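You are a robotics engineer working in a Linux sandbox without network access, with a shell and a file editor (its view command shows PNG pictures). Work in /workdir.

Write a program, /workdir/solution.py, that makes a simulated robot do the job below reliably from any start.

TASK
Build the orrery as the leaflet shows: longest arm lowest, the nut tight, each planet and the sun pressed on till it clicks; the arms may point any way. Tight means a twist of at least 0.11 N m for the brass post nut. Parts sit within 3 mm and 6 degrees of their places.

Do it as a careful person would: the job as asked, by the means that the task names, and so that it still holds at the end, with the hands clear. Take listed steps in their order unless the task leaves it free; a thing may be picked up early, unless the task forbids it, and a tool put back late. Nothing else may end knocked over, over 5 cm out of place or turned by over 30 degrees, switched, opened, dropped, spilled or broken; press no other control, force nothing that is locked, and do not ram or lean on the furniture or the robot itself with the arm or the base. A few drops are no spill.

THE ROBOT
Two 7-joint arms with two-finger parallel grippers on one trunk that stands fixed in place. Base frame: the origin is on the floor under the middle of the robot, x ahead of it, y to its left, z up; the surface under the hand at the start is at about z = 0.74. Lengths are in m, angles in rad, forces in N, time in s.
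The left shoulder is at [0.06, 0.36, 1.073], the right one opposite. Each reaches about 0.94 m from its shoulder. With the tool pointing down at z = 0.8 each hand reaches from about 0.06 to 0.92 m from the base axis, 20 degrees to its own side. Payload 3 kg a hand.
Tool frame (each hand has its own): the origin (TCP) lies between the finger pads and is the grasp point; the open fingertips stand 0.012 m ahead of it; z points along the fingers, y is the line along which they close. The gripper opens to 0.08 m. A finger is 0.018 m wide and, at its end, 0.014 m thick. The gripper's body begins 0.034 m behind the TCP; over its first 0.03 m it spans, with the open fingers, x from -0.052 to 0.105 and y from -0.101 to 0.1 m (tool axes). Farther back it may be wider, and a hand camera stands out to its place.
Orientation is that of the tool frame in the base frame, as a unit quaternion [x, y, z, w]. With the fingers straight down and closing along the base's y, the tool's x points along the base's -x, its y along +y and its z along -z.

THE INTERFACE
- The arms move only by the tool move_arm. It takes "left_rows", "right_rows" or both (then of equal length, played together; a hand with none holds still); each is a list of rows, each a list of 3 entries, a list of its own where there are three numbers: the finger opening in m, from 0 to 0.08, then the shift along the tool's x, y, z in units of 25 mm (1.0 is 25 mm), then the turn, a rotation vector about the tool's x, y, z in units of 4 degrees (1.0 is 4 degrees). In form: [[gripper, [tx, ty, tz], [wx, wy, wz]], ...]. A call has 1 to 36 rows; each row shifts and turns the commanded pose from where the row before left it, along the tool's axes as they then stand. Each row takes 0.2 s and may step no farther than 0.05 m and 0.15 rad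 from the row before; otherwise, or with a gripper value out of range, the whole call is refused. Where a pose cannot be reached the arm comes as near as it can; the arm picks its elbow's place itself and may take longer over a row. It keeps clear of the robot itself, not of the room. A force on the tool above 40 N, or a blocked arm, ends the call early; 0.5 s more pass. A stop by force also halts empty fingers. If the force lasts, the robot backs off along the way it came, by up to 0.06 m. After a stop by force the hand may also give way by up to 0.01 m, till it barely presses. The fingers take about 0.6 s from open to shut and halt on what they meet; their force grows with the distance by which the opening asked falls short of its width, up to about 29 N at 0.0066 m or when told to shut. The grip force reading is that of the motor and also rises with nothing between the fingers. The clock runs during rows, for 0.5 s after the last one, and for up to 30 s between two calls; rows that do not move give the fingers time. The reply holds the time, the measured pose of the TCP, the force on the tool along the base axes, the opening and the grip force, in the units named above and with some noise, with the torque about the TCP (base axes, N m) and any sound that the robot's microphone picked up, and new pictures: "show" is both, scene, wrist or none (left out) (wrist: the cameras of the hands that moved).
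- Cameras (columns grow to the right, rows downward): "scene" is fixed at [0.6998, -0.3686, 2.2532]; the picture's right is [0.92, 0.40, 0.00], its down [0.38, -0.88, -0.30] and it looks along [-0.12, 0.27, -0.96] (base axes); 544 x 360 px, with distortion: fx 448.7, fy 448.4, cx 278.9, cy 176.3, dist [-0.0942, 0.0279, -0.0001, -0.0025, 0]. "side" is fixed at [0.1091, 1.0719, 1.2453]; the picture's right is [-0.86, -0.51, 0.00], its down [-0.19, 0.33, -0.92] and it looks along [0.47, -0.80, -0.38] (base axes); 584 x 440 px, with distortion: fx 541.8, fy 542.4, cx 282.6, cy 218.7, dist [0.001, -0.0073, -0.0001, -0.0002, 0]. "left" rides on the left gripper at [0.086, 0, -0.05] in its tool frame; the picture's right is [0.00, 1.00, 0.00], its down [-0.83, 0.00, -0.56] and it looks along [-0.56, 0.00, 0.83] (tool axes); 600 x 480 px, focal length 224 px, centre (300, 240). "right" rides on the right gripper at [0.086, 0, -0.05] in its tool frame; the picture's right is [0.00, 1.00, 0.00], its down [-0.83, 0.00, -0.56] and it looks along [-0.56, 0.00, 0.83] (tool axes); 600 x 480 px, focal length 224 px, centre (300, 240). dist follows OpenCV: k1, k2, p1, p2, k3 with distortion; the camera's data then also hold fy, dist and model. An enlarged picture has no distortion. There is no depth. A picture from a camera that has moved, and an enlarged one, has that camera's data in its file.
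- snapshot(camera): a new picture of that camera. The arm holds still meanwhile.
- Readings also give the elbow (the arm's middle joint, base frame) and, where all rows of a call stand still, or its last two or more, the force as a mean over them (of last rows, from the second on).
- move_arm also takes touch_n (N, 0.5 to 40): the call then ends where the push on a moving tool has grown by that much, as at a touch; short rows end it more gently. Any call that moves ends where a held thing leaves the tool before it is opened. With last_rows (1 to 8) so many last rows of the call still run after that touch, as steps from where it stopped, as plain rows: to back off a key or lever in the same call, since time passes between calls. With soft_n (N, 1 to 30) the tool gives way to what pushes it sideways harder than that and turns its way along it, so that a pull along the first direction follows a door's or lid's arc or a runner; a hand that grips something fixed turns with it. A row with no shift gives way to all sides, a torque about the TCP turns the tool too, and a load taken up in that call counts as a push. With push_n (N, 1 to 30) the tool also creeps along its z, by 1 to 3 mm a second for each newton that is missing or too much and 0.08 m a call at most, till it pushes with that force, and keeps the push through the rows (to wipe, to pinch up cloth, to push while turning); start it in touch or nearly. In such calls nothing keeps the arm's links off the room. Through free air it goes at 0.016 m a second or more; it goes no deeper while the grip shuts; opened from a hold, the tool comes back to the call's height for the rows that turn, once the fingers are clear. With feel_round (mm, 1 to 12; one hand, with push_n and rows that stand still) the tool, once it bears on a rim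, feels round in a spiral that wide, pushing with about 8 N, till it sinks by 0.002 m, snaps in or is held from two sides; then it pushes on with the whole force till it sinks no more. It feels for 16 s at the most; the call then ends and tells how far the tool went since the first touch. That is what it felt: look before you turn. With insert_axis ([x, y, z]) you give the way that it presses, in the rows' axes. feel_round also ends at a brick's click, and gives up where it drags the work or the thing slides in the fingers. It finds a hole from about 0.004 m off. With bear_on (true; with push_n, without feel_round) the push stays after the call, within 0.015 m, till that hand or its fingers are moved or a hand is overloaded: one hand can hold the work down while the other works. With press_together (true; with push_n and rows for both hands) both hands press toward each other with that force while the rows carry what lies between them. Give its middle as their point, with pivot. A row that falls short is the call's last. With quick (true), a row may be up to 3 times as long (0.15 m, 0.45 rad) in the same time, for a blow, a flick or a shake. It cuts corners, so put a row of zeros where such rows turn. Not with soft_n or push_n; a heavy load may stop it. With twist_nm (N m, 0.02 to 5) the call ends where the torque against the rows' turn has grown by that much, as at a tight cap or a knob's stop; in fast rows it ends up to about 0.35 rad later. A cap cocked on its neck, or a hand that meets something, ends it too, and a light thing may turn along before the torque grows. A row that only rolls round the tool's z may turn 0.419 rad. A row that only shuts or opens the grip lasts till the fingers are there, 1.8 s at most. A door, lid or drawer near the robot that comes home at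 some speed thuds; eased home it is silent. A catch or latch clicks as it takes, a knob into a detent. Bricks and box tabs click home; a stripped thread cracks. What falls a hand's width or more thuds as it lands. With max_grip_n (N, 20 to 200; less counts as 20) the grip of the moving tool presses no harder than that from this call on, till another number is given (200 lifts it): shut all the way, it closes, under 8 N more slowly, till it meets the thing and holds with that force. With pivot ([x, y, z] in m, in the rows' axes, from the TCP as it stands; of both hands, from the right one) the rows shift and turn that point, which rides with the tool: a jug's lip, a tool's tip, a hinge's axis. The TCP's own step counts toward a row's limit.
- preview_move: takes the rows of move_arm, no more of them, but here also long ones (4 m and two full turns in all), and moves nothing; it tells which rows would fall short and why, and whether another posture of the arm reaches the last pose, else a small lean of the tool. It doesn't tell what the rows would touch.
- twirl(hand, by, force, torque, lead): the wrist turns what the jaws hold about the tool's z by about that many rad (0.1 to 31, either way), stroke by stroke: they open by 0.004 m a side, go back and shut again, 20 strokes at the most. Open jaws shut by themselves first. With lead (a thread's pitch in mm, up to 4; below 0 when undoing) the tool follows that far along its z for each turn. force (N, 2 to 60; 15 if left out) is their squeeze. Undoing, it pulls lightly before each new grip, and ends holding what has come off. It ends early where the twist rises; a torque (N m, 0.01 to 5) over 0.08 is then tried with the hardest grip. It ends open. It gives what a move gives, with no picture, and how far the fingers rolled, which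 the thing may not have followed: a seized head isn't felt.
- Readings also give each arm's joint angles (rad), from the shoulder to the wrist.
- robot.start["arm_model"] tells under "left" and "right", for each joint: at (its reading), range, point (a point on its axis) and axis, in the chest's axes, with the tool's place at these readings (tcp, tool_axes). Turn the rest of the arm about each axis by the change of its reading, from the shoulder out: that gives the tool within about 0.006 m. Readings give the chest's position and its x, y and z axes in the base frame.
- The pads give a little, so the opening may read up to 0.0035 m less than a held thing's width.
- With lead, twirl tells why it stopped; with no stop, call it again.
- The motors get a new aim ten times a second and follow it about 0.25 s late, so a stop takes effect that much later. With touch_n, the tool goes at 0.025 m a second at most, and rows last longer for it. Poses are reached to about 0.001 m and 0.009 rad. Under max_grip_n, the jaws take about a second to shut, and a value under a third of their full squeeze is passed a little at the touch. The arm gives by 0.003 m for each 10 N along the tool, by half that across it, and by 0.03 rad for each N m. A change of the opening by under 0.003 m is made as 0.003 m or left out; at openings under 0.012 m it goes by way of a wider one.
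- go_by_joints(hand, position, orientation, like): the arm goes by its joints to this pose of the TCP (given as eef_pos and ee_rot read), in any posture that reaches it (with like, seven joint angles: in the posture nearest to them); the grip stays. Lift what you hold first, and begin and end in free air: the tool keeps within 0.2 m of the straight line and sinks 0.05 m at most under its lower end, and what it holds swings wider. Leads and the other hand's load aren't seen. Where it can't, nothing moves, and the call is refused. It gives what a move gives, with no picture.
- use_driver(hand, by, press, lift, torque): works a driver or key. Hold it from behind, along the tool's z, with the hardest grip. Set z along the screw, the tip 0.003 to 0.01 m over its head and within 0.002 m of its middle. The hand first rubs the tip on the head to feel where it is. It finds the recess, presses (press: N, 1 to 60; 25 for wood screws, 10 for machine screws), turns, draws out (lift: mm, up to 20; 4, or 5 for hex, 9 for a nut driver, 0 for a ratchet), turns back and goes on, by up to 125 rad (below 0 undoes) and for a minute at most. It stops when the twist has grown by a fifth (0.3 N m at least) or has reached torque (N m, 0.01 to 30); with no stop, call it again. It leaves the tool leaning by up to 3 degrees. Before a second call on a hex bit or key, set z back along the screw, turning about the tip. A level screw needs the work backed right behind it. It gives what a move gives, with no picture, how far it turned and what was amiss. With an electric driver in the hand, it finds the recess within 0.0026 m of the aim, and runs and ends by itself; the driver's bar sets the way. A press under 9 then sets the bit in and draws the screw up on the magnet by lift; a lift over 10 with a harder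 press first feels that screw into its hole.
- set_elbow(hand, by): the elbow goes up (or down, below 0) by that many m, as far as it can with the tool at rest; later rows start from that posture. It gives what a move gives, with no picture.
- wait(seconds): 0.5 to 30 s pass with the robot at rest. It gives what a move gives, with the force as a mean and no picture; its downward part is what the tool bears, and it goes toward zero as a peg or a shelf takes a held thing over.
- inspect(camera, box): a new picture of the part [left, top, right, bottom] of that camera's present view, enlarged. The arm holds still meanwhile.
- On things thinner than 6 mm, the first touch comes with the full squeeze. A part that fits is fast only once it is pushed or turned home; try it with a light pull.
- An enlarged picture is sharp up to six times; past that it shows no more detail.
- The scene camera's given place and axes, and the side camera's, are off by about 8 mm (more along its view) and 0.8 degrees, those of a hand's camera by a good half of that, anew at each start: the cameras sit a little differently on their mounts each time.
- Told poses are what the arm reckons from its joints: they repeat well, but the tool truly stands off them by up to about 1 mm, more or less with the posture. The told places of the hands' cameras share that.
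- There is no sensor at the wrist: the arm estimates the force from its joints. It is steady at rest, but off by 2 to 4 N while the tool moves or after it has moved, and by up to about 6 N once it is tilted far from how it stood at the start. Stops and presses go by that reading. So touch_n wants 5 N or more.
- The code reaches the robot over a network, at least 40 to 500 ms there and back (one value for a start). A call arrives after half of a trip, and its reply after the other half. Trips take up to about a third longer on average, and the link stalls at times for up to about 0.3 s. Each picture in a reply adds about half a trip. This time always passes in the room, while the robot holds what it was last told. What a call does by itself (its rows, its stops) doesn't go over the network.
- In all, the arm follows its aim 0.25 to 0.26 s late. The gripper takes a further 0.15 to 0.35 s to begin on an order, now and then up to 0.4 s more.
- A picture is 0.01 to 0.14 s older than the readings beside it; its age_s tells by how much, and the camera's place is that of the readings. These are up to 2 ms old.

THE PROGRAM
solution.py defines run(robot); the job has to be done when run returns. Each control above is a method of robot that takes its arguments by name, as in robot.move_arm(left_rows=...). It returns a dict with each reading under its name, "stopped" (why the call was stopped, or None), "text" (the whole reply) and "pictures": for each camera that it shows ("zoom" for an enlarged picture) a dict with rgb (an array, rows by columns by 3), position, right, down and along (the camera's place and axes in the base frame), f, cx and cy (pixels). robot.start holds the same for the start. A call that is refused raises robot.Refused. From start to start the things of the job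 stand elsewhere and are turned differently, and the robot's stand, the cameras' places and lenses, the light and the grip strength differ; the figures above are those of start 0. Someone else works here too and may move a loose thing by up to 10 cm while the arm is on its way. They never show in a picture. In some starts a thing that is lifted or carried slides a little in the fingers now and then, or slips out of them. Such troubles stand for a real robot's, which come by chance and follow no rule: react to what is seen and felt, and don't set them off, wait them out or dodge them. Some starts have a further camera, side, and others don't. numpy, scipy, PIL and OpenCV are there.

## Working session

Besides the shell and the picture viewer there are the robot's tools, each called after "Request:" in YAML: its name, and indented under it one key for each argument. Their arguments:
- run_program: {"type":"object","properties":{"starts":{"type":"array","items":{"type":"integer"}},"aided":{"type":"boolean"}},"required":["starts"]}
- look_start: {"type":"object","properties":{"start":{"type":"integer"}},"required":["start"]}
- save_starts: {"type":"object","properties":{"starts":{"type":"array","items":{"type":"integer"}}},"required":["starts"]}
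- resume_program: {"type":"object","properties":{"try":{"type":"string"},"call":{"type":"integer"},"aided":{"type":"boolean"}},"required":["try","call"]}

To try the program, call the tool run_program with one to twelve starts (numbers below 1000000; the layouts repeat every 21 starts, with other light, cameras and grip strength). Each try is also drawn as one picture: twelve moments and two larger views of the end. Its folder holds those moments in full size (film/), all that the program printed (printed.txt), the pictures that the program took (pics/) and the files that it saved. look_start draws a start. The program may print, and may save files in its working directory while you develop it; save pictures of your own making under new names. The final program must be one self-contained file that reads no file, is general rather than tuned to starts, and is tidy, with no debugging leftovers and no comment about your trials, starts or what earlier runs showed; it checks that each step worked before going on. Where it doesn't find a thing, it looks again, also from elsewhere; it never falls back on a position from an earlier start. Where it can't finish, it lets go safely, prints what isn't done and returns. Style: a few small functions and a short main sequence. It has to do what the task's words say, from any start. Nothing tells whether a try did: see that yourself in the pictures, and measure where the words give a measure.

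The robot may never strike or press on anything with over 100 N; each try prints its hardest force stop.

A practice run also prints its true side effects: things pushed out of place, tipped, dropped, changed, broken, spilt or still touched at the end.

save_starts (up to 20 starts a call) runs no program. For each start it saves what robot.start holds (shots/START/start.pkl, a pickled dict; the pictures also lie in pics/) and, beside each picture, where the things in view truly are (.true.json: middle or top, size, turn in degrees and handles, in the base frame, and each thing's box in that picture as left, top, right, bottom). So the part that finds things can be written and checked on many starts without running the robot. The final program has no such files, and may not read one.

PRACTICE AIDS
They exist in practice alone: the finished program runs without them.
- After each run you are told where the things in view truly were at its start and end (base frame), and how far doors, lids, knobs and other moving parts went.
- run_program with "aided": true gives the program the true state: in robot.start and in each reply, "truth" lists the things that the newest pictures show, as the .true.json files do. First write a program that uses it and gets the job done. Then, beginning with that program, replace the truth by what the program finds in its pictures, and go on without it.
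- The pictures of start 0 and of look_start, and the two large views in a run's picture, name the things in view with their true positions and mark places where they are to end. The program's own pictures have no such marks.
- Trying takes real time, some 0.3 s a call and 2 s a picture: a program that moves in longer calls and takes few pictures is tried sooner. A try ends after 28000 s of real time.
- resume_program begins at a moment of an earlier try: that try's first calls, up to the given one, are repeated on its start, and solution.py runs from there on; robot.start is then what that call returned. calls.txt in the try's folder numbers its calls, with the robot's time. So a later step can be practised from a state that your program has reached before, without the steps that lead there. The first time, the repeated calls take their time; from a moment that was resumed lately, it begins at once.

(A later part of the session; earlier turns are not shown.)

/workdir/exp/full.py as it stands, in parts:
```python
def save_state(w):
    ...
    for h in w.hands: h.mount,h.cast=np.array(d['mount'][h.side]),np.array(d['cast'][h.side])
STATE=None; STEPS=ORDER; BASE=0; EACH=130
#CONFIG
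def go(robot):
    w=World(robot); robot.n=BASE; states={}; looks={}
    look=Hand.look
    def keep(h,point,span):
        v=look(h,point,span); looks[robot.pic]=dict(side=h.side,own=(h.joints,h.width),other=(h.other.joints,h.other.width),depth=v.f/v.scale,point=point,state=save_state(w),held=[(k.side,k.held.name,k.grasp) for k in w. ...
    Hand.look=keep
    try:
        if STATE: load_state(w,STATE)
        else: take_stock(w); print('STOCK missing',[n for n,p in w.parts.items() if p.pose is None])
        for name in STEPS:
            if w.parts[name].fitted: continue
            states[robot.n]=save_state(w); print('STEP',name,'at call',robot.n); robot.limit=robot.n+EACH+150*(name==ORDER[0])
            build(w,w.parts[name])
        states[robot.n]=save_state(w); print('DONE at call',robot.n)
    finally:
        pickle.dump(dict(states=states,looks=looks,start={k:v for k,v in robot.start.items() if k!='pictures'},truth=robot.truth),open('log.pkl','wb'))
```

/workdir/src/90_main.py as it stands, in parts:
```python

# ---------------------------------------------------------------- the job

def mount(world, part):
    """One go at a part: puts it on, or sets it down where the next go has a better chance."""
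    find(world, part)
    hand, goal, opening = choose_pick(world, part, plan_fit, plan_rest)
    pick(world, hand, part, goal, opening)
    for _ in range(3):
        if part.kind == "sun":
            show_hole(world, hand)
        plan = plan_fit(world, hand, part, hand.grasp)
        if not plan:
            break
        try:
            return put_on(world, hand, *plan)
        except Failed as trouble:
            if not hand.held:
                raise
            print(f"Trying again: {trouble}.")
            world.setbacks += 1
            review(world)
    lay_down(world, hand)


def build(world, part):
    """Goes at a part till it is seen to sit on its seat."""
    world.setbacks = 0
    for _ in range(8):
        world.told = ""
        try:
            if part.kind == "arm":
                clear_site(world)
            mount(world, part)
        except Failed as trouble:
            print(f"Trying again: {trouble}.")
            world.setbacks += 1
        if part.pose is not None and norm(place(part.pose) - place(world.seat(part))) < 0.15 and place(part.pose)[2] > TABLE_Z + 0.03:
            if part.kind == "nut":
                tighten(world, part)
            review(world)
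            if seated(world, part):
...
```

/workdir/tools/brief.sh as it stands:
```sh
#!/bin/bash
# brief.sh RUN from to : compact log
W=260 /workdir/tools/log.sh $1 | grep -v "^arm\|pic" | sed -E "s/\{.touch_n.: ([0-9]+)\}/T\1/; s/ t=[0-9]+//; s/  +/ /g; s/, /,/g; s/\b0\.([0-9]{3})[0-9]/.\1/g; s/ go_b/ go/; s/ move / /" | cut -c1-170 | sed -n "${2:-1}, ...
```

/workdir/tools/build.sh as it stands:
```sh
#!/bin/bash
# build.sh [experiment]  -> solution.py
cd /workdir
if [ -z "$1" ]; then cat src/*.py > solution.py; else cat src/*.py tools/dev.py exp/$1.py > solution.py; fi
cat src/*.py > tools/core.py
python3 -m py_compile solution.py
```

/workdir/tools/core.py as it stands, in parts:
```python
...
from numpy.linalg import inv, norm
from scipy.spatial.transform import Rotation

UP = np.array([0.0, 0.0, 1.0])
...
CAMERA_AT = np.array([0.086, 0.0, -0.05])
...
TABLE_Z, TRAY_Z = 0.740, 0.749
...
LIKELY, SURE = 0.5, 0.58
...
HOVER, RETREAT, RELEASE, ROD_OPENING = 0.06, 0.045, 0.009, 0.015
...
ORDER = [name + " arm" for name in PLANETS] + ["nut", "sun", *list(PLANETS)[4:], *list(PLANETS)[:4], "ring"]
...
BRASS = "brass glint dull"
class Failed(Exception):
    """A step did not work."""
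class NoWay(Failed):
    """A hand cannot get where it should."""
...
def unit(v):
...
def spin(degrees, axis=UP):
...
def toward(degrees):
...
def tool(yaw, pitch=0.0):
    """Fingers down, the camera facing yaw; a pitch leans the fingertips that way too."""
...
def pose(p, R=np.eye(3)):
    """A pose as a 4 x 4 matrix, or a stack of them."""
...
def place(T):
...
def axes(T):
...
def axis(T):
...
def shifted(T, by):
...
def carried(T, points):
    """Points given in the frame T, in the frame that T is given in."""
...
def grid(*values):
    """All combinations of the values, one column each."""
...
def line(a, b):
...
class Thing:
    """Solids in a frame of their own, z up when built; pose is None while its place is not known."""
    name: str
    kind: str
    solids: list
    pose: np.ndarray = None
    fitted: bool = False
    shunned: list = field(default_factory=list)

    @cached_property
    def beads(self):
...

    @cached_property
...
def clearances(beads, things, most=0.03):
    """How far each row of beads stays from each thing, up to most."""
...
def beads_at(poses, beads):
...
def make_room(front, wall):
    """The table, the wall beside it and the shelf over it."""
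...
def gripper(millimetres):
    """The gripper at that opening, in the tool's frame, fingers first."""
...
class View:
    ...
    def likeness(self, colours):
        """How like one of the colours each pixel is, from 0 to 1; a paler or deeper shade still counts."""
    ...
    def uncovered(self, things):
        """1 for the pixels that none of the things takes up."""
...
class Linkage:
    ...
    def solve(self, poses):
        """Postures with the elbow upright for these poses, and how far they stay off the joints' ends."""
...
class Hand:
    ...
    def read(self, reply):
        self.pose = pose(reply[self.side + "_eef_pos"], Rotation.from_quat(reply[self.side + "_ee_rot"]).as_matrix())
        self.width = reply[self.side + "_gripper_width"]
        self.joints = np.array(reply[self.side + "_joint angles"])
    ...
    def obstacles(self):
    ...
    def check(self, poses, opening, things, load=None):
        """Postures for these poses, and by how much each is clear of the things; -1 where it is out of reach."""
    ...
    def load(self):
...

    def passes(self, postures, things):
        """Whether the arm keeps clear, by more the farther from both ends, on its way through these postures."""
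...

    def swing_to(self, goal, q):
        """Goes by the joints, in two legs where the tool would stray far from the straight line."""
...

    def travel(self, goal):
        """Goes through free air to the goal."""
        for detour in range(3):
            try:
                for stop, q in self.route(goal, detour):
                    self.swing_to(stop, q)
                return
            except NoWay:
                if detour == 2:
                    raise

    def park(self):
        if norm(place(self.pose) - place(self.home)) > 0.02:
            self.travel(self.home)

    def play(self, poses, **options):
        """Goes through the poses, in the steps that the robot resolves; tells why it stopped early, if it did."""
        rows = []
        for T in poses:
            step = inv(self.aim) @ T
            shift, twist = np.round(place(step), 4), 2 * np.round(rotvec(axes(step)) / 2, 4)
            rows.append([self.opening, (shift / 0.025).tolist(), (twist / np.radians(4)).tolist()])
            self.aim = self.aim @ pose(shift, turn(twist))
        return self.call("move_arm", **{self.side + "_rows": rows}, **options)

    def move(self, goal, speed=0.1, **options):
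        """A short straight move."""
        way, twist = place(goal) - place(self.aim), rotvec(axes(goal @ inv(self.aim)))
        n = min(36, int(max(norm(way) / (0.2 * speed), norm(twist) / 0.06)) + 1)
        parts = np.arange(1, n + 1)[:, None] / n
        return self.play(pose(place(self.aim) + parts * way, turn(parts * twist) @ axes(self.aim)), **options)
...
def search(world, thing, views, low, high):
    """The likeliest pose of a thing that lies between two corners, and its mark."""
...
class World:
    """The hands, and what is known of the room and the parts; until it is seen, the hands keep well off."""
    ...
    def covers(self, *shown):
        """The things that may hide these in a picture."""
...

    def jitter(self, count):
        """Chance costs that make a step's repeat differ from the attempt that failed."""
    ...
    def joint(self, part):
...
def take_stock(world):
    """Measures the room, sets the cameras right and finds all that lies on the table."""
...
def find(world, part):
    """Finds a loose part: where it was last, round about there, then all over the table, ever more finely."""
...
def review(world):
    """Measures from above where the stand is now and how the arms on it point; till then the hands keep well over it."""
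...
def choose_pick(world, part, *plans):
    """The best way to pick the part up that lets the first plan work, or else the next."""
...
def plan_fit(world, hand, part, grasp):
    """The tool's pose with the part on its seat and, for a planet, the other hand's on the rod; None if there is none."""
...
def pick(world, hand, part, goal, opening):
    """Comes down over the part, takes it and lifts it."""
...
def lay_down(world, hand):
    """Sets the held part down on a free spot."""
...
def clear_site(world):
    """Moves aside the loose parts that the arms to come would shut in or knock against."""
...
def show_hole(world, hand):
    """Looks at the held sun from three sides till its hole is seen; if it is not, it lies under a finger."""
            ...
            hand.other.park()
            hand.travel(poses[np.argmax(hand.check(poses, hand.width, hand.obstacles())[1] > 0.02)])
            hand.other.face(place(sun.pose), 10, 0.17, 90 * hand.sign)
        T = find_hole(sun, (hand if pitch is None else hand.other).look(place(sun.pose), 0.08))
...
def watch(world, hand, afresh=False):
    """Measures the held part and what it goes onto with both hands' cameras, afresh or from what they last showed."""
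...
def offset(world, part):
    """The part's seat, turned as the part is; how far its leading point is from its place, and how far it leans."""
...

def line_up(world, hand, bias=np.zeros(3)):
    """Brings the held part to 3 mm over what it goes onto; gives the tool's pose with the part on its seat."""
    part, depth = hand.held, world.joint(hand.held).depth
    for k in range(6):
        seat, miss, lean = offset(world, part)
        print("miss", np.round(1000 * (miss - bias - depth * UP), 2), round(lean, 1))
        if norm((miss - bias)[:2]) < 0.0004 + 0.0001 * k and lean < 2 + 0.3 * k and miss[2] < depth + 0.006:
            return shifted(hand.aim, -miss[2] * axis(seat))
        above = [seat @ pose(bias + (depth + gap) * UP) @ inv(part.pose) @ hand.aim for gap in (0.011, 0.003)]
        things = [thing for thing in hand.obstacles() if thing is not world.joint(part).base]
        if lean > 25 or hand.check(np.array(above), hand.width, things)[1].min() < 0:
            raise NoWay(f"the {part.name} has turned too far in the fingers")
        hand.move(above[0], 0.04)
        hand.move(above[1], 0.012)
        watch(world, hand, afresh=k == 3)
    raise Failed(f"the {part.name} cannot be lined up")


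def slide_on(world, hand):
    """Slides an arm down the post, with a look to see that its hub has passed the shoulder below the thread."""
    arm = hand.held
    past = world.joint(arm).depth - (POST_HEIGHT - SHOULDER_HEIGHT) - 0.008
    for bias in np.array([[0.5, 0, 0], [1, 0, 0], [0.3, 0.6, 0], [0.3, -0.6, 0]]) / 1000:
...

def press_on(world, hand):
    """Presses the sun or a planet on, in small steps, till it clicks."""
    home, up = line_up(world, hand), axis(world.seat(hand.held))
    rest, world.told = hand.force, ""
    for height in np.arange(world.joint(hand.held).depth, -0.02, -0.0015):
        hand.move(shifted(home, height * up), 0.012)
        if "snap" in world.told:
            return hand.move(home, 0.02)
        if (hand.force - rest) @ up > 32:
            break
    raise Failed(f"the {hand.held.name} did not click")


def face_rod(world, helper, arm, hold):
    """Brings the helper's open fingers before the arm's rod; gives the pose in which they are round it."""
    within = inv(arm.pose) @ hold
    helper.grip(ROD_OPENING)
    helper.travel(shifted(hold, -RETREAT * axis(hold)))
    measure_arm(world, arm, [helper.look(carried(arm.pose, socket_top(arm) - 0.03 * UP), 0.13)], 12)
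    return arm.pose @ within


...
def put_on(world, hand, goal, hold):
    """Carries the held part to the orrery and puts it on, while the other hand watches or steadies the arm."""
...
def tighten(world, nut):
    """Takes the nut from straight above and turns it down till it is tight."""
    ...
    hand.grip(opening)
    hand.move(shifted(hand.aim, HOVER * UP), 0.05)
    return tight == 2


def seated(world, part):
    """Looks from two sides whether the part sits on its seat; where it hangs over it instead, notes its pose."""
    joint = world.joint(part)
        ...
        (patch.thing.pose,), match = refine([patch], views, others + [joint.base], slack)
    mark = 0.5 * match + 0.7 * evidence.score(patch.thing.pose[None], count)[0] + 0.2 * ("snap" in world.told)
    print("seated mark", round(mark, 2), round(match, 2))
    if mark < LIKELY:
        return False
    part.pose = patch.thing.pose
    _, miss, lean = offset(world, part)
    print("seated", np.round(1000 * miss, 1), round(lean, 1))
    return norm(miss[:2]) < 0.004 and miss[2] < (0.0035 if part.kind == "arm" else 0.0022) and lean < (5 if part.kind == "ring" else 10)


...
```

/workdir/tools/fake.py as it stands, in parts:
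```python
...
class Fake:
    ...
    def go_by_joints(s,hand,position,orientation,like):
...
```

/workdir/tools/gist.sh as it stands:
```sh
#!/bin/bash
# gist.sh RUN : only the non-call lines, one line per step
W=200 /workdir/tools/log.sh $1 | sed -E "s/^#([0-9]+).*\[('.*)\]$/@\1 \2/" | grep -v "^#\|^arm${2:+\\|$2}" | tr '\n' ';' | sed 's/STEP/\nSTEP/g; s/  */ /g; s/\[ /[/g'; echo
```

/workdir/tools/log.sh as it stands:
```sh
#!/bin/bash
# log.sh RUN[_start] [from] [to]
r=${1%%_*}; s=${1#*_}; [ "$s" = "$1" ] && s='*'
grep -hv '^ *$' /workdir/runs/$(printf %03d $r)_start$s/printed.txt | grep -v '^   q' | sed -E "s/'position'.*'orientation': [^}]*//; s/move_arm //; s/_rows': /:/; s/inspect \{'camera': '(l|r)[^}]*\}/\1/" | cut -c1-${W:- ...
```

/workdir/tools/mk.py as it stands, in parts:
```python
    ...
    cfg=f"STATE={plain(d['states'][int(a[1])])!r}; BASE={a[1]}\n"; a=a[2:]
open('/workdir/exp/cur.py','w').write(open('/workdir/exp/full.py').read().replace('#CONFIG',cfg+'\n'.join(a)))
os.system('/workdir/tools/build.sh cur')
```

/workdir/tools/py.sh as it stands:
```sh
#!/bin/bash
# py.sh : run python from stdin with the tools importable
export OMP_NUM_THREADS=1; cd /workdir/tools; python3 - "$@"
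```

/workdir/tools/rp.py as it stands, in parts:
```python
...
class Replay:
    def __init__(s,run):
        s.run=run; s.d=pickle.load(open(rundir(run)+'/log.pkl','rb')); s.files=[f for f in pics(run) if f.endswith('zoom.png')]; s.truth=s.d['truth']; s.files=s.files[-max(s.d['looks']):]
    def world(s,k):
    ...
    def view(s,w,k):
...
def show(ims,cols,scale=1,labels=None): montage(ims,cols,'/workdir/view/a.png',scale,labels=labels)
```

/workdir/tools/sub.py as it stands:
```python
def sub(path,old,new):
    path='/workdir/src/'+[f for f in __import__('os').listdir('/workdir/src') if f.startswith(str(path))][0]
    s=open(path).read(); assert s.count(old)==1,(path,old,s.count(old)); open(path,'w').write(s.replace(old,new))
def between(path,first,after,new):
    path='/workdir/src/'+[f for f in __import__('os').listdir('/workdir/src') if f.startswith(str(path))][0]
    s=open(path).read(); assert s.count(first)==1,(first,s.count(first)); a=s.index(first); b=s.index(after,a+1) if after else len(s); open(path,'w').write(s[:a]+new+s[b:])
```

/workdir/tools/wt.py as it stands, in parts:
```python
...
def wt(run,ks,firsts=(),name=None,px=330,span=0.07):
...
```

View /workdir/view/a.png

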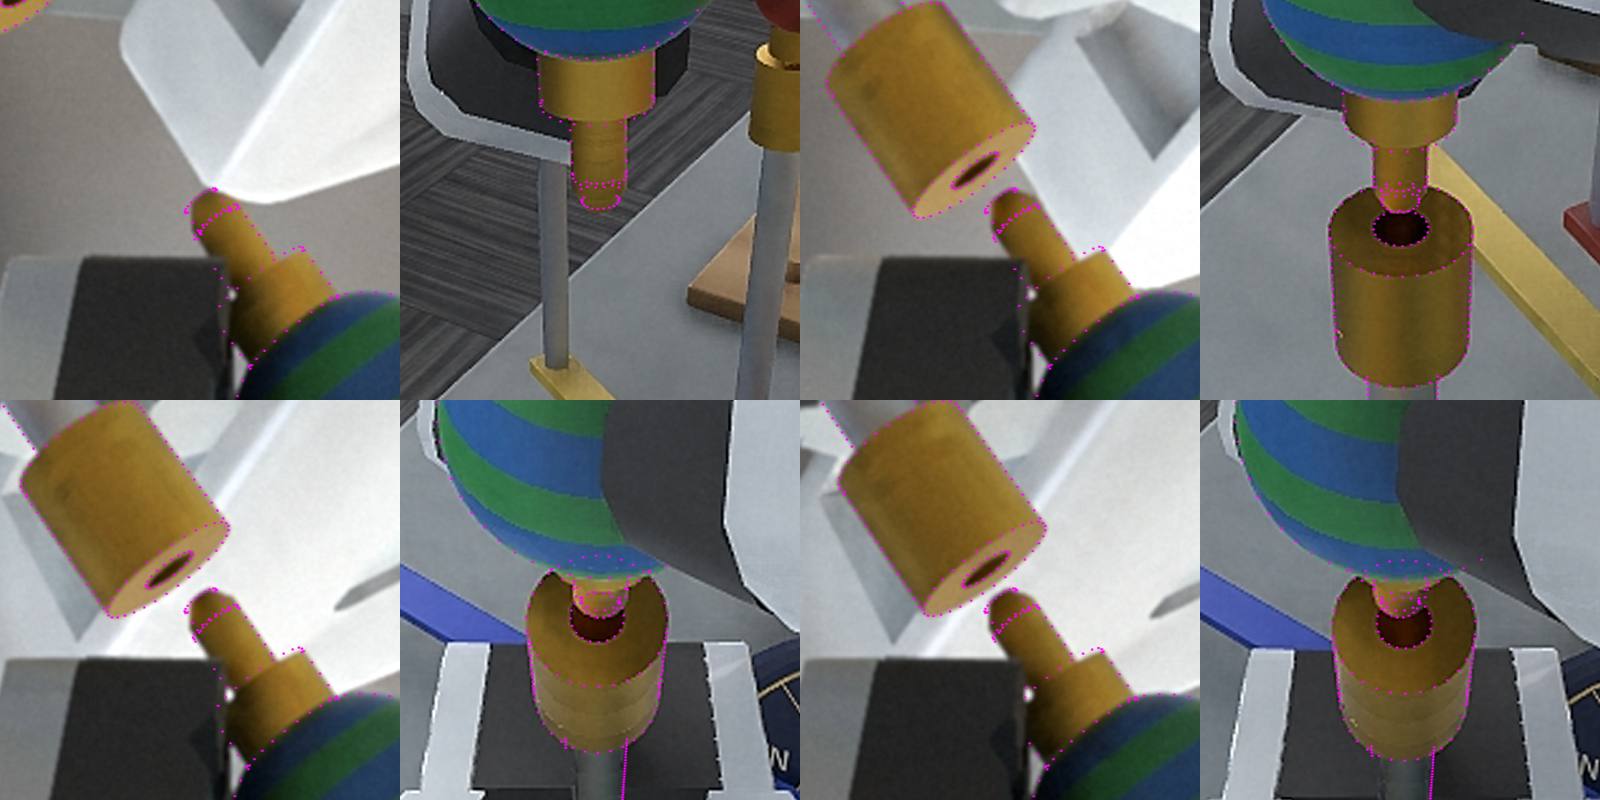

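```bash
cd /workdir && python3 - <<'E'
import re
L=open('runs/049_start1/printed.txt').read().split('\n')
i=0
for i,l in enumerate(L):
    if 'snap' in l or 'did not click' in l:
        j=i
        while not L[j].startswith('miss'): j-=1
        rows=[re.search(r'\[([-\d., ]+)\] y(\S+) p(\S+) F \[([-\d, ]+)\]',x) for x in L[j+1:i+1]]
        rows=[r for r in rows if r]
        P=[[float(a) for a in r[1].split(',')] for r in rows]; F=[[int(a) for a in r[4].split(',')] for r in rows]
        print(L[j], 'y',rows[0][2],'p',rows[0][3])
        print('   ',' '.join(f"{1000*(P[0][2]-p[2]):.1f}:{f[0]-F[0][0]},{f[1]-F[0][1]},{f[2]}" for p,f in zip(P,F)))
E
```

```text
miss [-0.12 -0.41  2.61] 0.6 y -116 p 28
    0.0:0,0,1 1.0:0,0,2 1.7:0,0,4 2.2:0,0,6 3.9:-2,0,7 4.2:-3,0,9 5.0:-4,0,11 5.5:-5,-1,14 5.8:-5,-1,16 6.3:-6,-1,18 6.8:-6,-1,20 7.9:-6,-1,22 8.3:-9,-2,26 8.7:-9,-2,28 9.2:-9,-2,30 9.5:-9,-2,32 -23.6:-1,1,-4 55.1:3,-4,0 48.5:3,-4,0
miss [0.02 0.2  2.61] 0.4 y -116 p 26
    0.0:0,0,1 1.3:0,0,3 2.3:-1,-1,4 2.7:-1,-1,5 3.6:-1,0,6 4.5:-4,0,8 6.8:-1,1,6 7.6:-1,1,8
miss [0.13 0.36 3.28] 0.3 y 123 p 78
    0.0:0,0,1 0.7:0,0,2 1.8:0,0,4 2.1:-1,-1,5 3.8:-1,-2,6 4.6:-1,-2,7 5.1:-2,-2,9 7.5:-1,-1,8
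miss [0.02 0.21 2.6 ] 0.4 y 2 p 41
    0.0:0,0,0 0.9:0,0,1 2.5:-1,0,2 3.3:-1,0,3 4.4:0,-1,5 5.2:0,-1,5 7.2:1,-1,6
miss [-0.06 -0.06  2.16] 0.1 y 118 p 23
    0.0:0,0,0 0.5:0,0,1 1.8:-1,0,3 2.6:-2,0,5 3.6:-2,-1,6 4.5:-2,-2,7 6.3:-2,-2,7 7.6:-2,-2,7
miss [ 0.18 -0.17  3.06] 0.5 y 42 p 36
    0.0:0,0,1 1.6:1,1,3 2.8:0,1,5 3.2:-2,1,6 4.3:-3,2,7 5.5:-4,1,9 7.2:-3,1,8 8.8:-4,1,8
miss [ 0.04 -0.13  3.37] 0.3 y 98 p 31
    0.0:0,0,0 1.5:1,1,2 2.1:1,1,3 2.6:0,1,6 3.4:0,1,8 4.0:-2,2,9 4.4:-2,2,10 5.2:-3,2,12 5.8:-3,2,13 9.2:-2,2,10
```

```bash
cd /workdir && tools/py.sh <<'E'
from sub import *
sub(10,'from scipy.spatial.transform import Rotation','from scipy.sparse.csgraph import dijkstra\nfrom scipy.spatial.transform import Rotation')
between(30,'    def passes(','    def swing_to(','''    def gaps(self, postures, things):
        """How far the arm with its load stays from each thing in these postures; and the tool's poses."""
        links, poses = self.linkage.beads(postures)
        beads = gripper(round(1000 * self.width)).beads
        beads = beads_at(poses, np.vstack([beads, self.load()]) if self.held else beads)
        return np.minimum(clearances(beads, things), clearances(links, things)), poses

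    def stops(self, goal):
        """Poses to go by, the present one and the goal first, with their postures and costs."""
        steps = [rise * UP for rise in (0.04, 0.09, 0.15, 0.23, 0.32)]
        steps += [0.07 * toward(a) + rise * UP for a in range(0, 360, 60) for rise in (0.01, 0.16)]
        half = pose((place(self.pose) + place(goal)) / 2 * [0.85, 1, 0] + 1.08 * UP, tool(-20 * self.sign))
        stops = np.array([self.pose, goal, half, self.home] + [shifted(end, step) for end in (self.pose, goal) for step in steps])
        q, room = self.linkage.solve(stops)
        q[0], room[0] = self.joints, 1
        return stops, q, np.where(room > 0.03, [0, 0, 0.5, 0.5] + [0.2 + 8 * norm(step[:2]) for step in steps] * 2, np.inf)

    def route(self, goal, barred):
        """The shortest way to the goal that keeps clear, by more the farther from both ends; as poses with postures."""
        things, (stops, q, costs) = self.obstacles(), self.stops(goal)
        at_ends = np.minimum(self.gaps(q[:2], things)[0], 0.004)

        def clear(postures):
            gaps, poses = self.gaps(postures, things)
            gone = norm(carried(poses, CAMERA_AT * [[0], [1]]) - carried(stops[:2], CAMERA_AT * [[0], [1]])[:, None], axis=-1).max(-1)
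            return (gaps > np.minimum((at_ends[..., None] + 0.15 * gone).min(1), 0.018) - 0.001).all(0)

        apart, passed = abs(q[:, None] - q).max(2), set()
        costs = np.where(clear(q), costs, np.inf) + 0.3 * apart + 3 * norm(place(stops)[:, None] - place(stops), axis=2) + 0.01
        for start, end in barred:
            costs[np.ix_(abs(q - start).max(1) < 0.4, abs(q - end).max(1) < 0.4)] = np.inf
        for _ in range(250):
            before, way = dijkstra(costs, indices=0, return_predecessors=True)[1], [1]
            if before[1] < 0:
                break
            while way[0]:
                way.insert(0, before[way[0]])
            for a, b in zip(way, way[1:]):
                if (a, b) not in passed and not clear(np.linspace(q[a], q[b], int(apart[a, b] / 0.04) + 3)).all():
                    costs[a, b] = np.inf
                    break
                passed.add((a, b))
            else:
                return zip(stops[way[1:]], q[way[1:]])
        raise NoWay(f"the {self.side} hand finds no clear way to {np.round(place(goal), 3)}")

''')
between(30,'    def travel(','    def play(','''    def travel(self, goal):
        """Goes through free air to the goal; by another way where the robot refuses a leg."""
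        barred = []
        for _ in range(4):
            way = self.route(goal, barred)
            try:
                for stop, q in way:
                    self.swing_to(stop, q)
                return
            except NoWay:
                barred.append((self.joints, q))
        raise NoWay(f"the {self.side} arm does not go to {np.round(place(goal), 3)}")

    def travel_to_one(self, poses, margin):
        """Goes to the first of these poses that is clear by the margin and that it can get to."""
        for goal in poses[self.check(poses, self.width, self.obstacles(), self.load())[1] > margin][:5]:
            with suppress(NoWay):
                return self.travel(goal)
        raise NoWay(f"the {self.side} hand finds no room near {np.round(place(poses[0]), 3)}")

    def park(self):
        """Gets out of the other hand's way: to its home, or with a part in the fingers to low over its tray."""
        spot = place(self.world.props[self.sign < 0].pose) + [0.03, 0.05 * self.sign, 0] if self.held else place(self.home)
        if not self.held and norm(place(self.pose) - spot) > 0.02:
            self.travel(self.home)
        if self.held and norm((place(self.pose) - spot)[:2]) > 0.02:
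            heights, turned = grid(np.arange(0.07, 0.36, 0.04), [0, 45, -45, 90, -90, 180])
            self.travel_to_one(pose(spot + heights[:, None] * UP, spin(turned) @ axes(self.pose)), 0.018)

''')
sub(70,'''            hand.travel(poses[np.argmax(hand.check(poses, hand.width, hand.obstacles())[1] > 0.02)])
''','''            hand.travel_to_one(poses, 0.02)
''')
between(70,'def line_up(','def slide_on(','''def line_up(world, hand, bias=np.zeros(3)):
    """Brings the held part to just over what it goes onto; gives the tool's pose with the part on its seat.

    It comes from above and from one side each time, so that the joints' friction always acts alike."""
    part, depth = hand.held, world.joint(hand.held).depth
    aside = 0.002 * unit(np.cross(place(hand.pose) - hand.linkage.points[0], UP))
    for k in range(8):
        seat, miss, lean = offset(world, part)
        print("miss", np.round(1000 * (miss - bias - depth * UP), 2), round(lean, 1))
        if norm((miss - bias)[:2]) < 0.0003 + 0.00006 * k and lean < 2 + 0.3 * k and miss[2] < depth + 0.005:
            return shifted(hand.aim, -miss[2] * axis(seat))
        high, low = (seat @ pose(bias + (depth + gap) * UP) @ inv(part.pose) @ hand.aim for gap in (0.011, 0.0022))
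        things = [thing for thing in hand.obstacles() if thing is not world.joint(part).base]
        if lean > 25 or hand.check(np.array([high, low]), hand.width, things)[1].min() < 0:
            raise NoWay(f"the {part.name} has turned too far in the fingers")
        hand.move(shifted(high, aside), 0.04)
        hand.move(low, 0.012)
        watch(world, hand, afresh=k == 4)
    raise Failed(f"the {part.name} cannot be lined up")


''')
between(70,'def press_on(','def face_rod(','''def press_on(world, hand):
    """Presses the sun or a planet on till it clicks, giving way to the side; where it meets the rim, it is lined up anew."""
    part = hand.held
    for most in (20, 26, 32) if part.kind == "planet" else (32,):
        home, up = line_up(world, hand), axis(world.seat(part))
        over, rest, world.told = hand.aim, hand.force, ""
        for height in np.arange(world.joint(part).depth, -0.02, -0.0015):
            hand.move(shifted(home, height * up), 0.012)
            part.clicked, push = "snap" in world.told, (hand.force - rest) @ up
            if part.clicked:
                return hand.move(home, 0.02)
            if push > most:
                break
            home = shifted(home, 0.0001 * (hand.force - rest - push * up) * (push > 4))
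        print("no click", round(push))
        hand.move(shifted(over, 0.018 * up), 0.02)
        watch(world, hand, afresh=True)
    raise Failed(f"the {part.name} did not click")


''')
sub(15,'    fitted: bool = False\n','    clicked: bool = False\n    fitted: bool = False\n')
sub(70,'''    hand.move(shifted(hand.aim, HOVER * UP), 0.05)
    return tight == 2
''','''    hand.move(shifted(hand.aim, HOVER * UP), 0.05)
    if tight < 2:
        raise Failed("the nut did not come tight")
''')
sub(70,'''def seated(world, part):
    """Looks from two sides whether the part sits on its seat; where it hangs over it instead, notes its pose."""''','''def height_over_seat(world, part):
    """Looks from two sides how high the part stands over its seat; infinite where it is not there or not in line."""''')
sub(70,'0.2 * ("snap" in world.told)','0.2 * part.clicked')
sub(70,'''    if mark < LIKELY:
        return False
''','''    if mark < LIKELY:
        return np.inf
''')
sub(70,'''    return norm(miss[:2]) < 0.004 and miss[2] < (0.0035 if part.kind == "arm" else 0.0022) and lean < (5 if part.kind == "ring" else 10)
''','''    return miss[2] if part.clicked or norm(miss[:2]) < 0.004 and lean < (5 if part.kind == "ring" else 10) else np.inf


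def seated(world, part):
    """Looks whether a part that was let go at the orrery is in its place; the nut is turned tight first."""
    if part.pose is None or norm(place(part.pose) - place(world.seat(part))) > 0.15 or place(part.pose)[2] < TABLE_Z + 0.03:
        return False
    review(world)
    height = height_over_seat(world, part)
    if part.kind == "nut" and height < 0.0105:
        tighten(world, part)
        review(world)
        if not 0.002 > height_over_seat(world, part):
            raise Failed("the nut is not down on the post")
        return True
    return height < (0.0035 if part.kind == "arm" or part.clicked else 0.0022 if part.kind == "ring" else 0.001)
''')
open('/workdir/src/90_main.py','w').write('''# ---------------------------------------------------------------- the job

def take(world, part):
    """Picks the part up in a way that lets it be put on, if there is one; gives the hand."""
    if part.kind == "arm":
        clear_site(world)
    find(world, part)
    hand, goal, opening = choose_pick(world, part, plan_fit, plan_rest)
    pick(world, hand, part, goal, opening)
    return hand


def mount(world, hand):
    """Puts the held part on, or sets it down where the next go has a better chance."""
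    for _ in range(3):
        if hand.held.kind == "sun":
            show_hole(world, hand)
        plan = plan_fit(world, hand, hand.held, hand.grasp)
        if not plan:
            break
        try:
            return put_on(world, hand, *plan)
        except Failed as trouble:
            if not hand.held:
                raise
            world.note(trouble)
            review(world)
    lay_down(world, hand)


def build(world, part):
    """Goes at a part till it is seen to sit on its seat."""
    world.setbacks = 0
    for _ in range(12):
        try:
            hand = next((hand for hand in world.hands if hand.held), None)
            if not hand and seated(world, part):
                part.fitted = True
                return
            if hand and hand.held is not part:
                lay_down(world, hand)
            else:
                mount(world, hand or take(world, part))
        except Failed as trouble:
            world.note(trouble)
    raise Failed(f"the {part.name} would not go on")


def withdraw(world):
    """Sets down what is still held and takes both hands clear."""
    for hand in world.hands:
        with suppress(Failed):
            if hand.held:
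                lay_down(world, hand)
        with suppress(Failed):
            hand.park()


def run(robot):
    world = World(robot)
    try:
        take_stock(world)
        for name in ORDER:
            build(world, world.parts[name])
        print("The orrery is built.")
    except Failed as trouble:
        print(f"Stopped: {trouble}. Not done: {', '.join(name for name in ORDER if not world.parts[name].fitted)}.")
    withdraw(world)
''')
sub(50,'''    def jitter(self''','''    def note(self, trouble):
        print(f"Trying again: {trouble}.")
        self.setbacks += 1

    def jitter(self''')
E
python3 - <<'E'
s=open('/workdir/exp/full.py').read()
s=s.replace("states[robot.n]=save_state(w); print('DONE at call',robot.n)","states[robot.n]=save_state(w); print('DONE at call',robot.n); withdraw(w)")
s=s.replace("EACH=130","EACH=220")
open('/workdir/exp/full.py','w').write(s)
E
tools/build.sh; cat > tools/fk.py <<'E'
"""offline world from a saved state with the Fake robot: w=world('49_1',925)"""
from fake import *
import glob
def world(run,call=None,pic=None,verbose=True):
    r,_,s=run.partition('_'); d=pickle.load(open(glob.glob(f'/workdir/runs/{int(r):03d}_start{s}')[0]+'/log.pkl','rb'))
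    st=d['states'][call] if call else d['looks'][pic or max(d['looks'])]['state']
    w=World(Fake(int(s)%21,verbose))
    for n,(T,f) in st['parts'].items(): w.parts[n].pose=None if T is None else np.array(T); w.parts[n].fitted=f
    for p,T in zip(w.props,st['props']): p.pose=None if T is None else np.array(T)
    w.corner=np.array(st['corner']); w.room=make_room(*w.corner[:2]); w.unseen=[]; w.d=d
    for h in w.hands: put(h,h.home)
    return w
def put(h,T,width=None):
    q=h.linkage.solve(T[None])[0][0]; v=h.robot.verbose; h.robot.verbose=False
    if width is not None: h.robot.state[h.side+'_gripper_width']=width
    h.read(h.robot.go_by_joints(h.side,place(T).tolist(),Rotation.from_matrix(axes(T)).as_quat().tolist(),q.tolist())); h.aim=h.pose; h.robot.verbose=v
E
tools/py.sh <<'E'
from fk import *
w=world('49_1'); p=w.parts['jupiter']; print(w.corner)
t=time.time(); h,goal,op=choose_pick(w,p,plan_fit,plan_rest); print(h.side,time.time()-t)
put(h,h.home,op); t=time.time(); h.travel(shifted(goal,HOVER*UP)); print(time.time()-t)
h.held,h.grasp=p,inv(goal)@p.pose; put(h,shifted(goal,HOVER*UP),.031)
t=time.time(); h.park(); print(time.time()-t)
g,hold=plan_fit(w,h,p,h.grasp); put(h.other,h.other.home,.015)
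t=time.time(); h.other.travel(shifted(hold,-RETREAT*axis(hold))); h.travel(shifted(g,.03*UP)); print(time.time()-t)
E
```

```text
[ 0.39  -0.532  0.74 ]
left 1.9578626155853271
   left [0.486 0.32  0.83 ] y120 p-33 [0.1 0.2 0.  2.6 1.5 0.5 0.7]
   left [0.521 0.259 0.82 ] y120 p-33 [0.2 0.3 0.  2.5 1.6 0.4 0.8]
0.2207334041595459
   left [0.631 0.491 0.81 ] y120 p-33 [-0.3  0.5  0.   2.1  1.   0.7  0.9]
0.06556844711303711
   right [0.51  0.028 0.858] y-60 p-88 [0.4 0.8 0.  1.8 1.4 1.6 0.5]
   left [0.486 0.07  1.03 ] y-143 p10 [ 0.6 -0.2  0.   2.5  1.1  0.4 -2.9]
   left [0.486 0.07  0.94 ] y-143 p10 [ 0.6  0.   0.   2.5  1.5  0.4 -3.3]
0.3854787349700928
```

```bash
cd /workdir && python3 tools/mk.py 49_1 925
```

```text
(no output)
```

Request:
resume_program:
  try: "049_start1"
  call: 925
  aided: true

```text
start 1: the program ran to its end; ended at 2475 s after 220 calls; force stops 0; side effects: orrery jupiter is still touched; picture: runs/050_start1/film.png
truly, at the start (base frame, m): orrery stand middle [0.602, 0.115, 0.811], turned 12.0 degrees; blue neptune arm middle [0.58, 0.342, 0.808], turned 0.0 degrees; teal uranus arm middle [0.568, -0.102, 0.802], turned 0.0 degrees; yellow saturn arm middle [0.655, 0.392, 0.796], turned 180.0 degrees; brown jupiter arm middle [0.909, -0.241, 0.78], turned -89.0 degrees; red mars arm middle [0.518, 0.442, 0.787], turned 0.0 degrees; green earth arm middle [0.608, -0.151, 0.781], turned -14.0 degrees; white venus arm middle [0.644, 0.283, 0.767], turned 163.0 degrees; grey mercury arm middle [0.45, -0.194, 0.771], turned -141.0 degrees; cream planet ring middle [0.723, -0.272, 0.76], turned -90.0 degrees; blue neptune ball middle [0.471, -0.346, 0.748], turned -21.0 degrees; teal uranus ball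 middle [0.574, 0.282, 0.749], turned -3.0 degrees; yellow saturn ball middle [0.537, -0.03, 0.758], turned 61.0 degrees; brown jupiter ball middle [0.525, 0.258, 0.753], turned -17.0 degrees; red mars ball middle [0.776, -0.012, 0.746], turned -163.0 degrees; green earth ball middle [0.49, 0.227, 0.747], turned 124.0 degrees
truly, at the end (base frame, m): orrery stand middle [0.602, 0.115, 0.811], turned 12.0 degrees; blue neptune arm middle [0.493, 0.116, 0.835], turned 180.0 degrees; teal uranus arm middle [0.515, 0.073, 0.841], turned -154.0 degrees; yellow saturn arm middle [0.538, 0.162, 0.846], turned 144.0 degrees; brown jupiter arm middle [0.548, 0.092, 0.851], turned -155.0 degrees; red mars arm middle [0.565, 0.142, 0.861], turned 144.0 degrees; green earth arm middle [0.567, 0.106, 0.866], turned -165.0 degrees; white venus arm middle [0.626, 0.111, 0.874], turned -10.0 degrees; grey mercury arm middle [0.588, 0.125, 0.879], turned 144.0 degrees; cream planet ring middle [0.723, -0.272, 0.76], turned -90.0 degrees; blue neptune ball middle [0.375, 0.116, 0.897], turned -40.0 degrees; teal uranus ball middle [0.42, 0.028, 0.899], turned -159.0 degrees; yellow saturn ball middle [0.466, 0.213, 0.899], turned 69.0 degrees; brown jupiter ball middle [0.487, 0.065, 0.912], turned -91.0 degrees; red mars ball middle [0.52, 0.173, 0.903], turned -60.0 degrees; green earth ball middle [0.524, 0.096, 0.904], turned -110.0 degrees
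 w 0.0304  
#1141 t=2470 L go_b  [0.4872, 0.0666, 0.9416] y-121 p32 F [1, 3, -2] w 0.0304  
#1142 pic44 left  
#1143 pic45 right  
base 0.97
regrasp 0.7 0.7 1.5 0.1
watch 0.88 [ 1.4 -1.1  1.8]
miss [-0.68  0.98 23.96] 0.7
#1144 t=2473 L move  [0.4858, 0.0652, 0.9283] y-122 p33 F [1, 1, -1] w 0.0304  
#1145 t=2475 L move  [0.4875, 0.0666, 0.9194] y-122 p33 F [-1, 0, -1] w 0.0304  
FAILED Budget()
```

```bash
cd /workdir && tools/gist.sh 50_1 "dial\|base\|regrasp\|watch" | cut -c1-2500;  tools/brief.sh 50_1 5 48
```

```text
STEP jupiter at call 925;close jupiter 0.77;miss [-1.65 4.66 23.42] 5.8;miss [0.24 -0.71 2.21] 0.6;miss [1.01 -1.39 2.01] 0.2;miss [-0.52 0.05 1.41] 0.2;miss [0.05 0.06 2.31] 0.3;miss [-0.59 -0.07 2.41] 0.4;miss [-0.29 0.16 2.39] 0.7;no click 21;miss [-1.59 -0.02 20.07] 2.8;miss [-0.2 0.32 2.02] 1.7;miss [0.01 -0.16 2.33] 0.4;no click 26;miss [-3.01 2.2 22.63] 7.2;miss [0.03 -0.33 1.98] 0.2;no click 31;Trying again: the jupiter did not click.;Trying again: the left arm does not go to [0.479 0.065 0.938].;Trying again: the left arm does not go to [0.482 0.068 0.941].;close jupiter 0.72;miss [-0.89 -0.18 21.46] 4.7;Trying again: the jupiter has turned too far in the fingers.;close jupiter 0.73;miss [-0.68 0.98 23.96] 0.7;FAILED Budget();
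#930 L [.509,.262,.909] y-15 p10 F [-1,2,-1] w .047 cpu3 
#931 L go [.509,.262,0.949] y-15 p10 F [1,2,-2] w .047 
#932 L go [.521,.259,.818] y122 p-33 F [-1,1,-1] w .047 
#933 L T9 [.521,.259,.757] y122 p-33 F [-1,1,1] w .047 
#934 L [.521,.259,0.758] y122 p-33 F [-1,1,0] w .030 
#935 L T12 [.520,.258,.818] y122 p-33 F [0,1,-2] w .030 
#936 L go [.630,0.491,.810] y122 p-33 F [1,1,-1] w .030 
#937 R [.339,-.380,1.1201] y-0 p-0 F [1,-1,-2] w .015 
#938 R go [.509,.028,.857] y-60 p-88 F [2,0,0] w .015 
#940 REFUSED goy_joints it found no way there; nothing moved
#941 L go [.474,.280,1.0799] y-20 p-0 F [1,1,-2] w .030 
#942 L go [.485,0.069,.938] y-134 p18 F [-1,3,-1] w .030 
base 0.97
regrasp 0.47 0.53 3.2 10.5
watch 0.76 [ 0.7 -1.4 1.7]
miss [-1.65 4.66 23.42] 5.8
#945 L [0.483,.065,0.926] y-131 p22 F [0,2,0] w .030 
#946 L [.484,.066,0.918] y-131 p22 F [1,1,-2] w .030 
watch 0.7 [ 0.6 -1.2 2. ]
miss [ 0.24 -0.71 2.21] 0.6
#949 L [.483,.065,.926] y-131 p22 F [1,1,-3] w .030 
#950 L [.485,.066,.917] y-131 p22 F [0,1,1] w .030 
watch 0.75 [ 0.8 -1. 2.1]
miss [ 1.01 -1.39 2.01] 0.2
#953 L [0.485,.066,.926] y-131 p22 F [0,1,-1] w .030 
#954 L [.486,.068,.917] y-131 p22 F [0,0,0] w .030 
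watch 0.74 [ 0.9 -0.8 2.3]
miss [-0.52 0.05 1.41] 0.2
#957 L [.485,.065,0.927] y-131 p22 F [0,1,-3] w .030 
#958 L [.486,.067,.918] y-131 p22 F [-1,0,0] w .030 
watch 0.8 [ 1. -0.7 2.2]
miss [0.05 0.06 2.31] 0.3
#961 R [.496,.048,.855] y-60 p-89 F [2,-1,0] w .015 
#962 R [.486,.065,.855] y-60 p-89 F [2,0,0] w .015 
#963 R [.487,.065,.854] y-60 p-89 F [5,0,1] w .004 
watch 0.72 [ 1. -0.5 2.3]
miss [-0.59 -0.07 2.41] 0.4
#966 L [.485,.065,.927] y-131 p22 F [0,0,-2] w .030 
#967 L [.486,.067,.918] y-131 p22 F [0,0,0] w .030 
watch 0.74 [ 1. -0.4 2.3]
miss [-0.29 0.16 2.39] 0.7
#970 L [0.487,.067,.916] y-131 p22 F [0,0,1] w .030 
#971 L [.486,0.067,.915] y-131 p22 F [0,0,4] w .030 
#972 L [.486,0.067,.915] y-131 p22 F [-1,0,6] w .030 
```

```bash
cd /workdir && cat > tools/press.py <<'E'
import re,sys,glob
r,_,s=sys.argv[1].partition('_'); L=open(glob.glob(f'/workdir/runs/{int(r):03d}_start{s}')[0]+'/printed.txt').read().split('\n')
for i,l in enumerate(L):
    if 'snap' in l or 'no click' in l:
        j=i
        while not L[j].startswith('miss'): j-=1
        rows=[re.search(r'\[([-\d., ]+)\] y(\S+) p(\S+) F \[([-\d, ]+)\]',x) for x in L[j+1:i+1]]
        rows=[r for r in rows if r]
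        P=[[float(a) for a in r[1].split(',')] for r in rows]; F=[[int(a) for a in r[4].split(',')] for r in rows]
        print(L[j], 'y',rows[0][2],'p',rows[0][3], 'SNAP' if 'snap' in l else 'NO')
        print('   ',' '.join(f"{1000*(p[0]-P[0][0]):.1f},{1000*(p[1]-P[0][1]):.1f},{1000*(P[0][2]-p[2]):.1f}:{f[0]-F[0][0]},{f[1]-F[0][1]},{f[2]}" for p,f in list(zip(P,F))[::2]))
E
python3 tools/press.py 50_1; grep "pic" runs/050_start1/printed.txt | sed -n 3,28p | tr '\n' ' '; tools/py.sh <<'E'
from wt import *
ims=wt('50_1',[4,12,16,18,22,24,26],[4,18,24],px=330,span=0.04)
show(ims,5,1)
E
```

```text
miss [-0.29  0.16  2.39] 0.7 y -131 p 22 NO
    0.0,0.0,0.0:0,0,1 -0.4,-0.1,0.9:-1,0,6 -0.3,-0.5,2.1:-2,0,10 -0.5,-0.8,3.0:-2,0,14 -0.8,-1.0,4.0:-3,0,19
miss [ 0.01 -0.16  2.33] 0.4 y -130 p 24 NO
    0.0,0.0,0.0:0,0,-1 -0.1,-0.2,1.4:-2,0,4 -0.1,-0.3,2.8:-3,-2,9 -0.4,-1.0,3.8:-3,-1,14 0.3,-0.5,5.1:-2,0,18 1.3,0.2,6.2:-1,0,21
miss [ 0.03 -0.33  1.98] 0.2 y -125 p 33 NO
    0.0,0.0,0.0:0,0,1 0.0,0.0,3.2:0,0,0 0.2,-0.1,6.1:0,0,0 0.4,0.0,8.7:0,0,1 0.4,-0.1,11.0:0,-1,2 0.3,-0.5,11.9:-3,0,10 -0.3,-0.8,12.5:-4,-1,15 -0.6,-0.9,13.3:-5,0,20 -0.6,-0.7,14.0:-3,-1,25 -0.9,-1.0,14.9:-5,-1,31
#939 pic3 right   #943 pic4 left   #944 pic5 right   #947 pic6 left   #948 pic7 right   #951 pic8 left   #952 pic9 right   #955 pic10 left   #956 pic11 right   #959 pic12 left   #960 pic13 right   #964 pic14 left   #965 pic15 right   #968 pic16 left   #969 pic17 right   #981 pic18 left   #982 pic19 right   #985 pic20 left   #986 pic21 right   #989 pic22 left   #990 pic23 right   #1004 pic24 left   #1005 pic25 right   #1008 pic26 left   #1009 pic27 right   #1030 pic28 left   4 jupiter base 0.97
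regrasp 0.47 0.53 3.2 10.5
watch 0.76 [ 0.7 -1.4  1.7]
    miss [-1.65  4.66 23.42] 5.8 eye [ 0.7 -1.4  1.7] grasp [-0.9  0.   1.2] 6.0 1.2s
12 jupiter watch 0.7 [ 0.7 -1.4  1.6]
    miss [-1.28  0.73  2.97] 0.8 eye [ 0.7 -1.4  1.6] grasp [-0.5 -0.2  0.1] 0.5 0.2s
16 jupiter watch 0.65 [ 0.5 -1.2  1.8]
    miss [-1.12  0.75  2.86] 0.5 eye [ 0.5 -1.2  1.8] grasp [-0.3 -0.   0.2] 0.2 0.2s
18 jupiter base 0.93
regrasp 0.46 0.46 2.2 24.4
watch 0.77 [1.2 0.1 2.5]
    miss [-1.58 -0.06 20.08] 2.8 eye [1.2 0.1 2.5] grasp [0.2 0.3 0.1] 2.9 1.3s
22 jupiter watch 0.72 [1.2 0.1 2.4]
    miss [ 0.11 -0.15  2.36] 0.3 eye [1.2 0.1 2.4] grasp [-0.2 -0.1 -0.1] 0.1 0.2s
24 jupiter base 0.94
regrasp 0.48 0.47 4.5 4.4
watch 0.72 [ 0.8 -0.4  2.5]
    miss [-2.77  1.35 22.77] 6.3 eye [ 0.8 -0.4  2.5] grasp [-0.7  0.1  0.1] 5.8 1.2s
26 jupiter watch 0.83 [ 0.8 -0.4  2.5]
    miss [ 0.33 -1.05  2.06] 1.7 eye [ 0.8 -0.4  2.5] grasp [0.2 0.1 0. ] 0.1 0.2s
```

View /workdir/view/a.png

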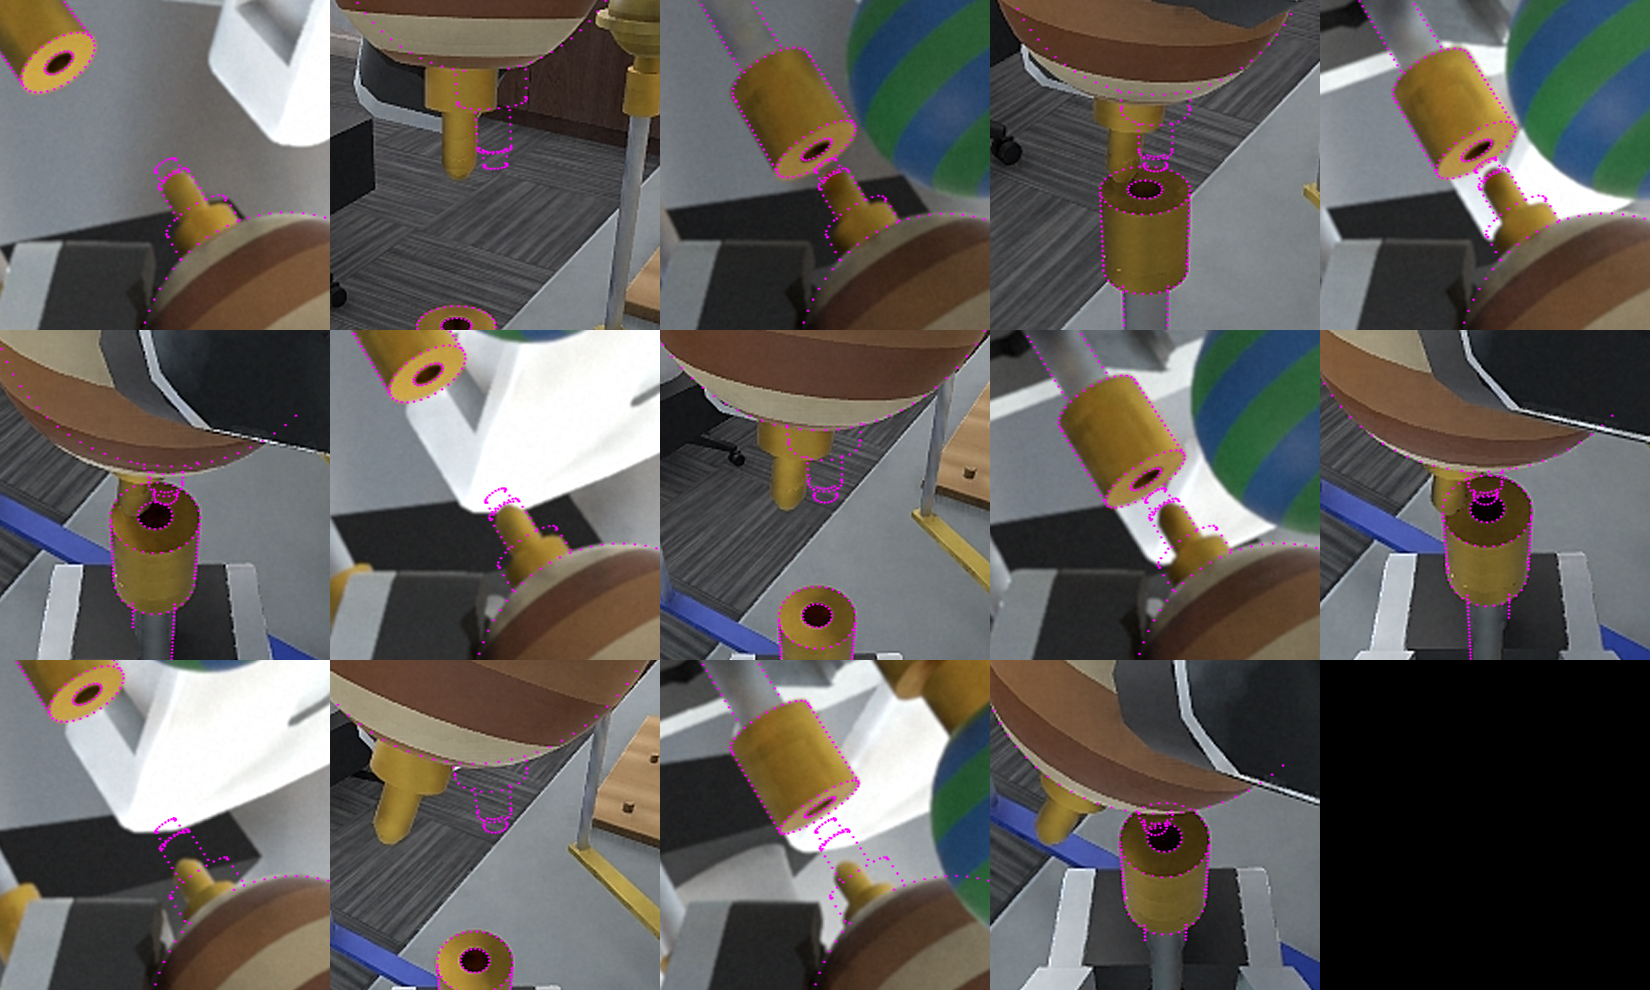

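```bash
cd /workdir && tools/py.sh <<'E'
from rp import *
ims=[]
for run,ks in (('50_1',(4,5,24,25)),('48_1',(6,7,18,19))):
  R=Replay(run)
  for k in ks:
    w=R.world(k); v=R.view(w,k); hand=[h for h in w.hands if h.held][0]; part=hand.held
    m=v.uncovered([*v.blinds,*w.covers(part,w.joint(part).base)]); b=v.likeness(BRASS); c=v.likeness(part.solids[0].colour)
    ims+=[v.rgb,(np.dstack([b,c,0.4*(1-m)])*255).astype(np.uint8)]
show(ims,4,.6)
E
```

```text
(no output)
```

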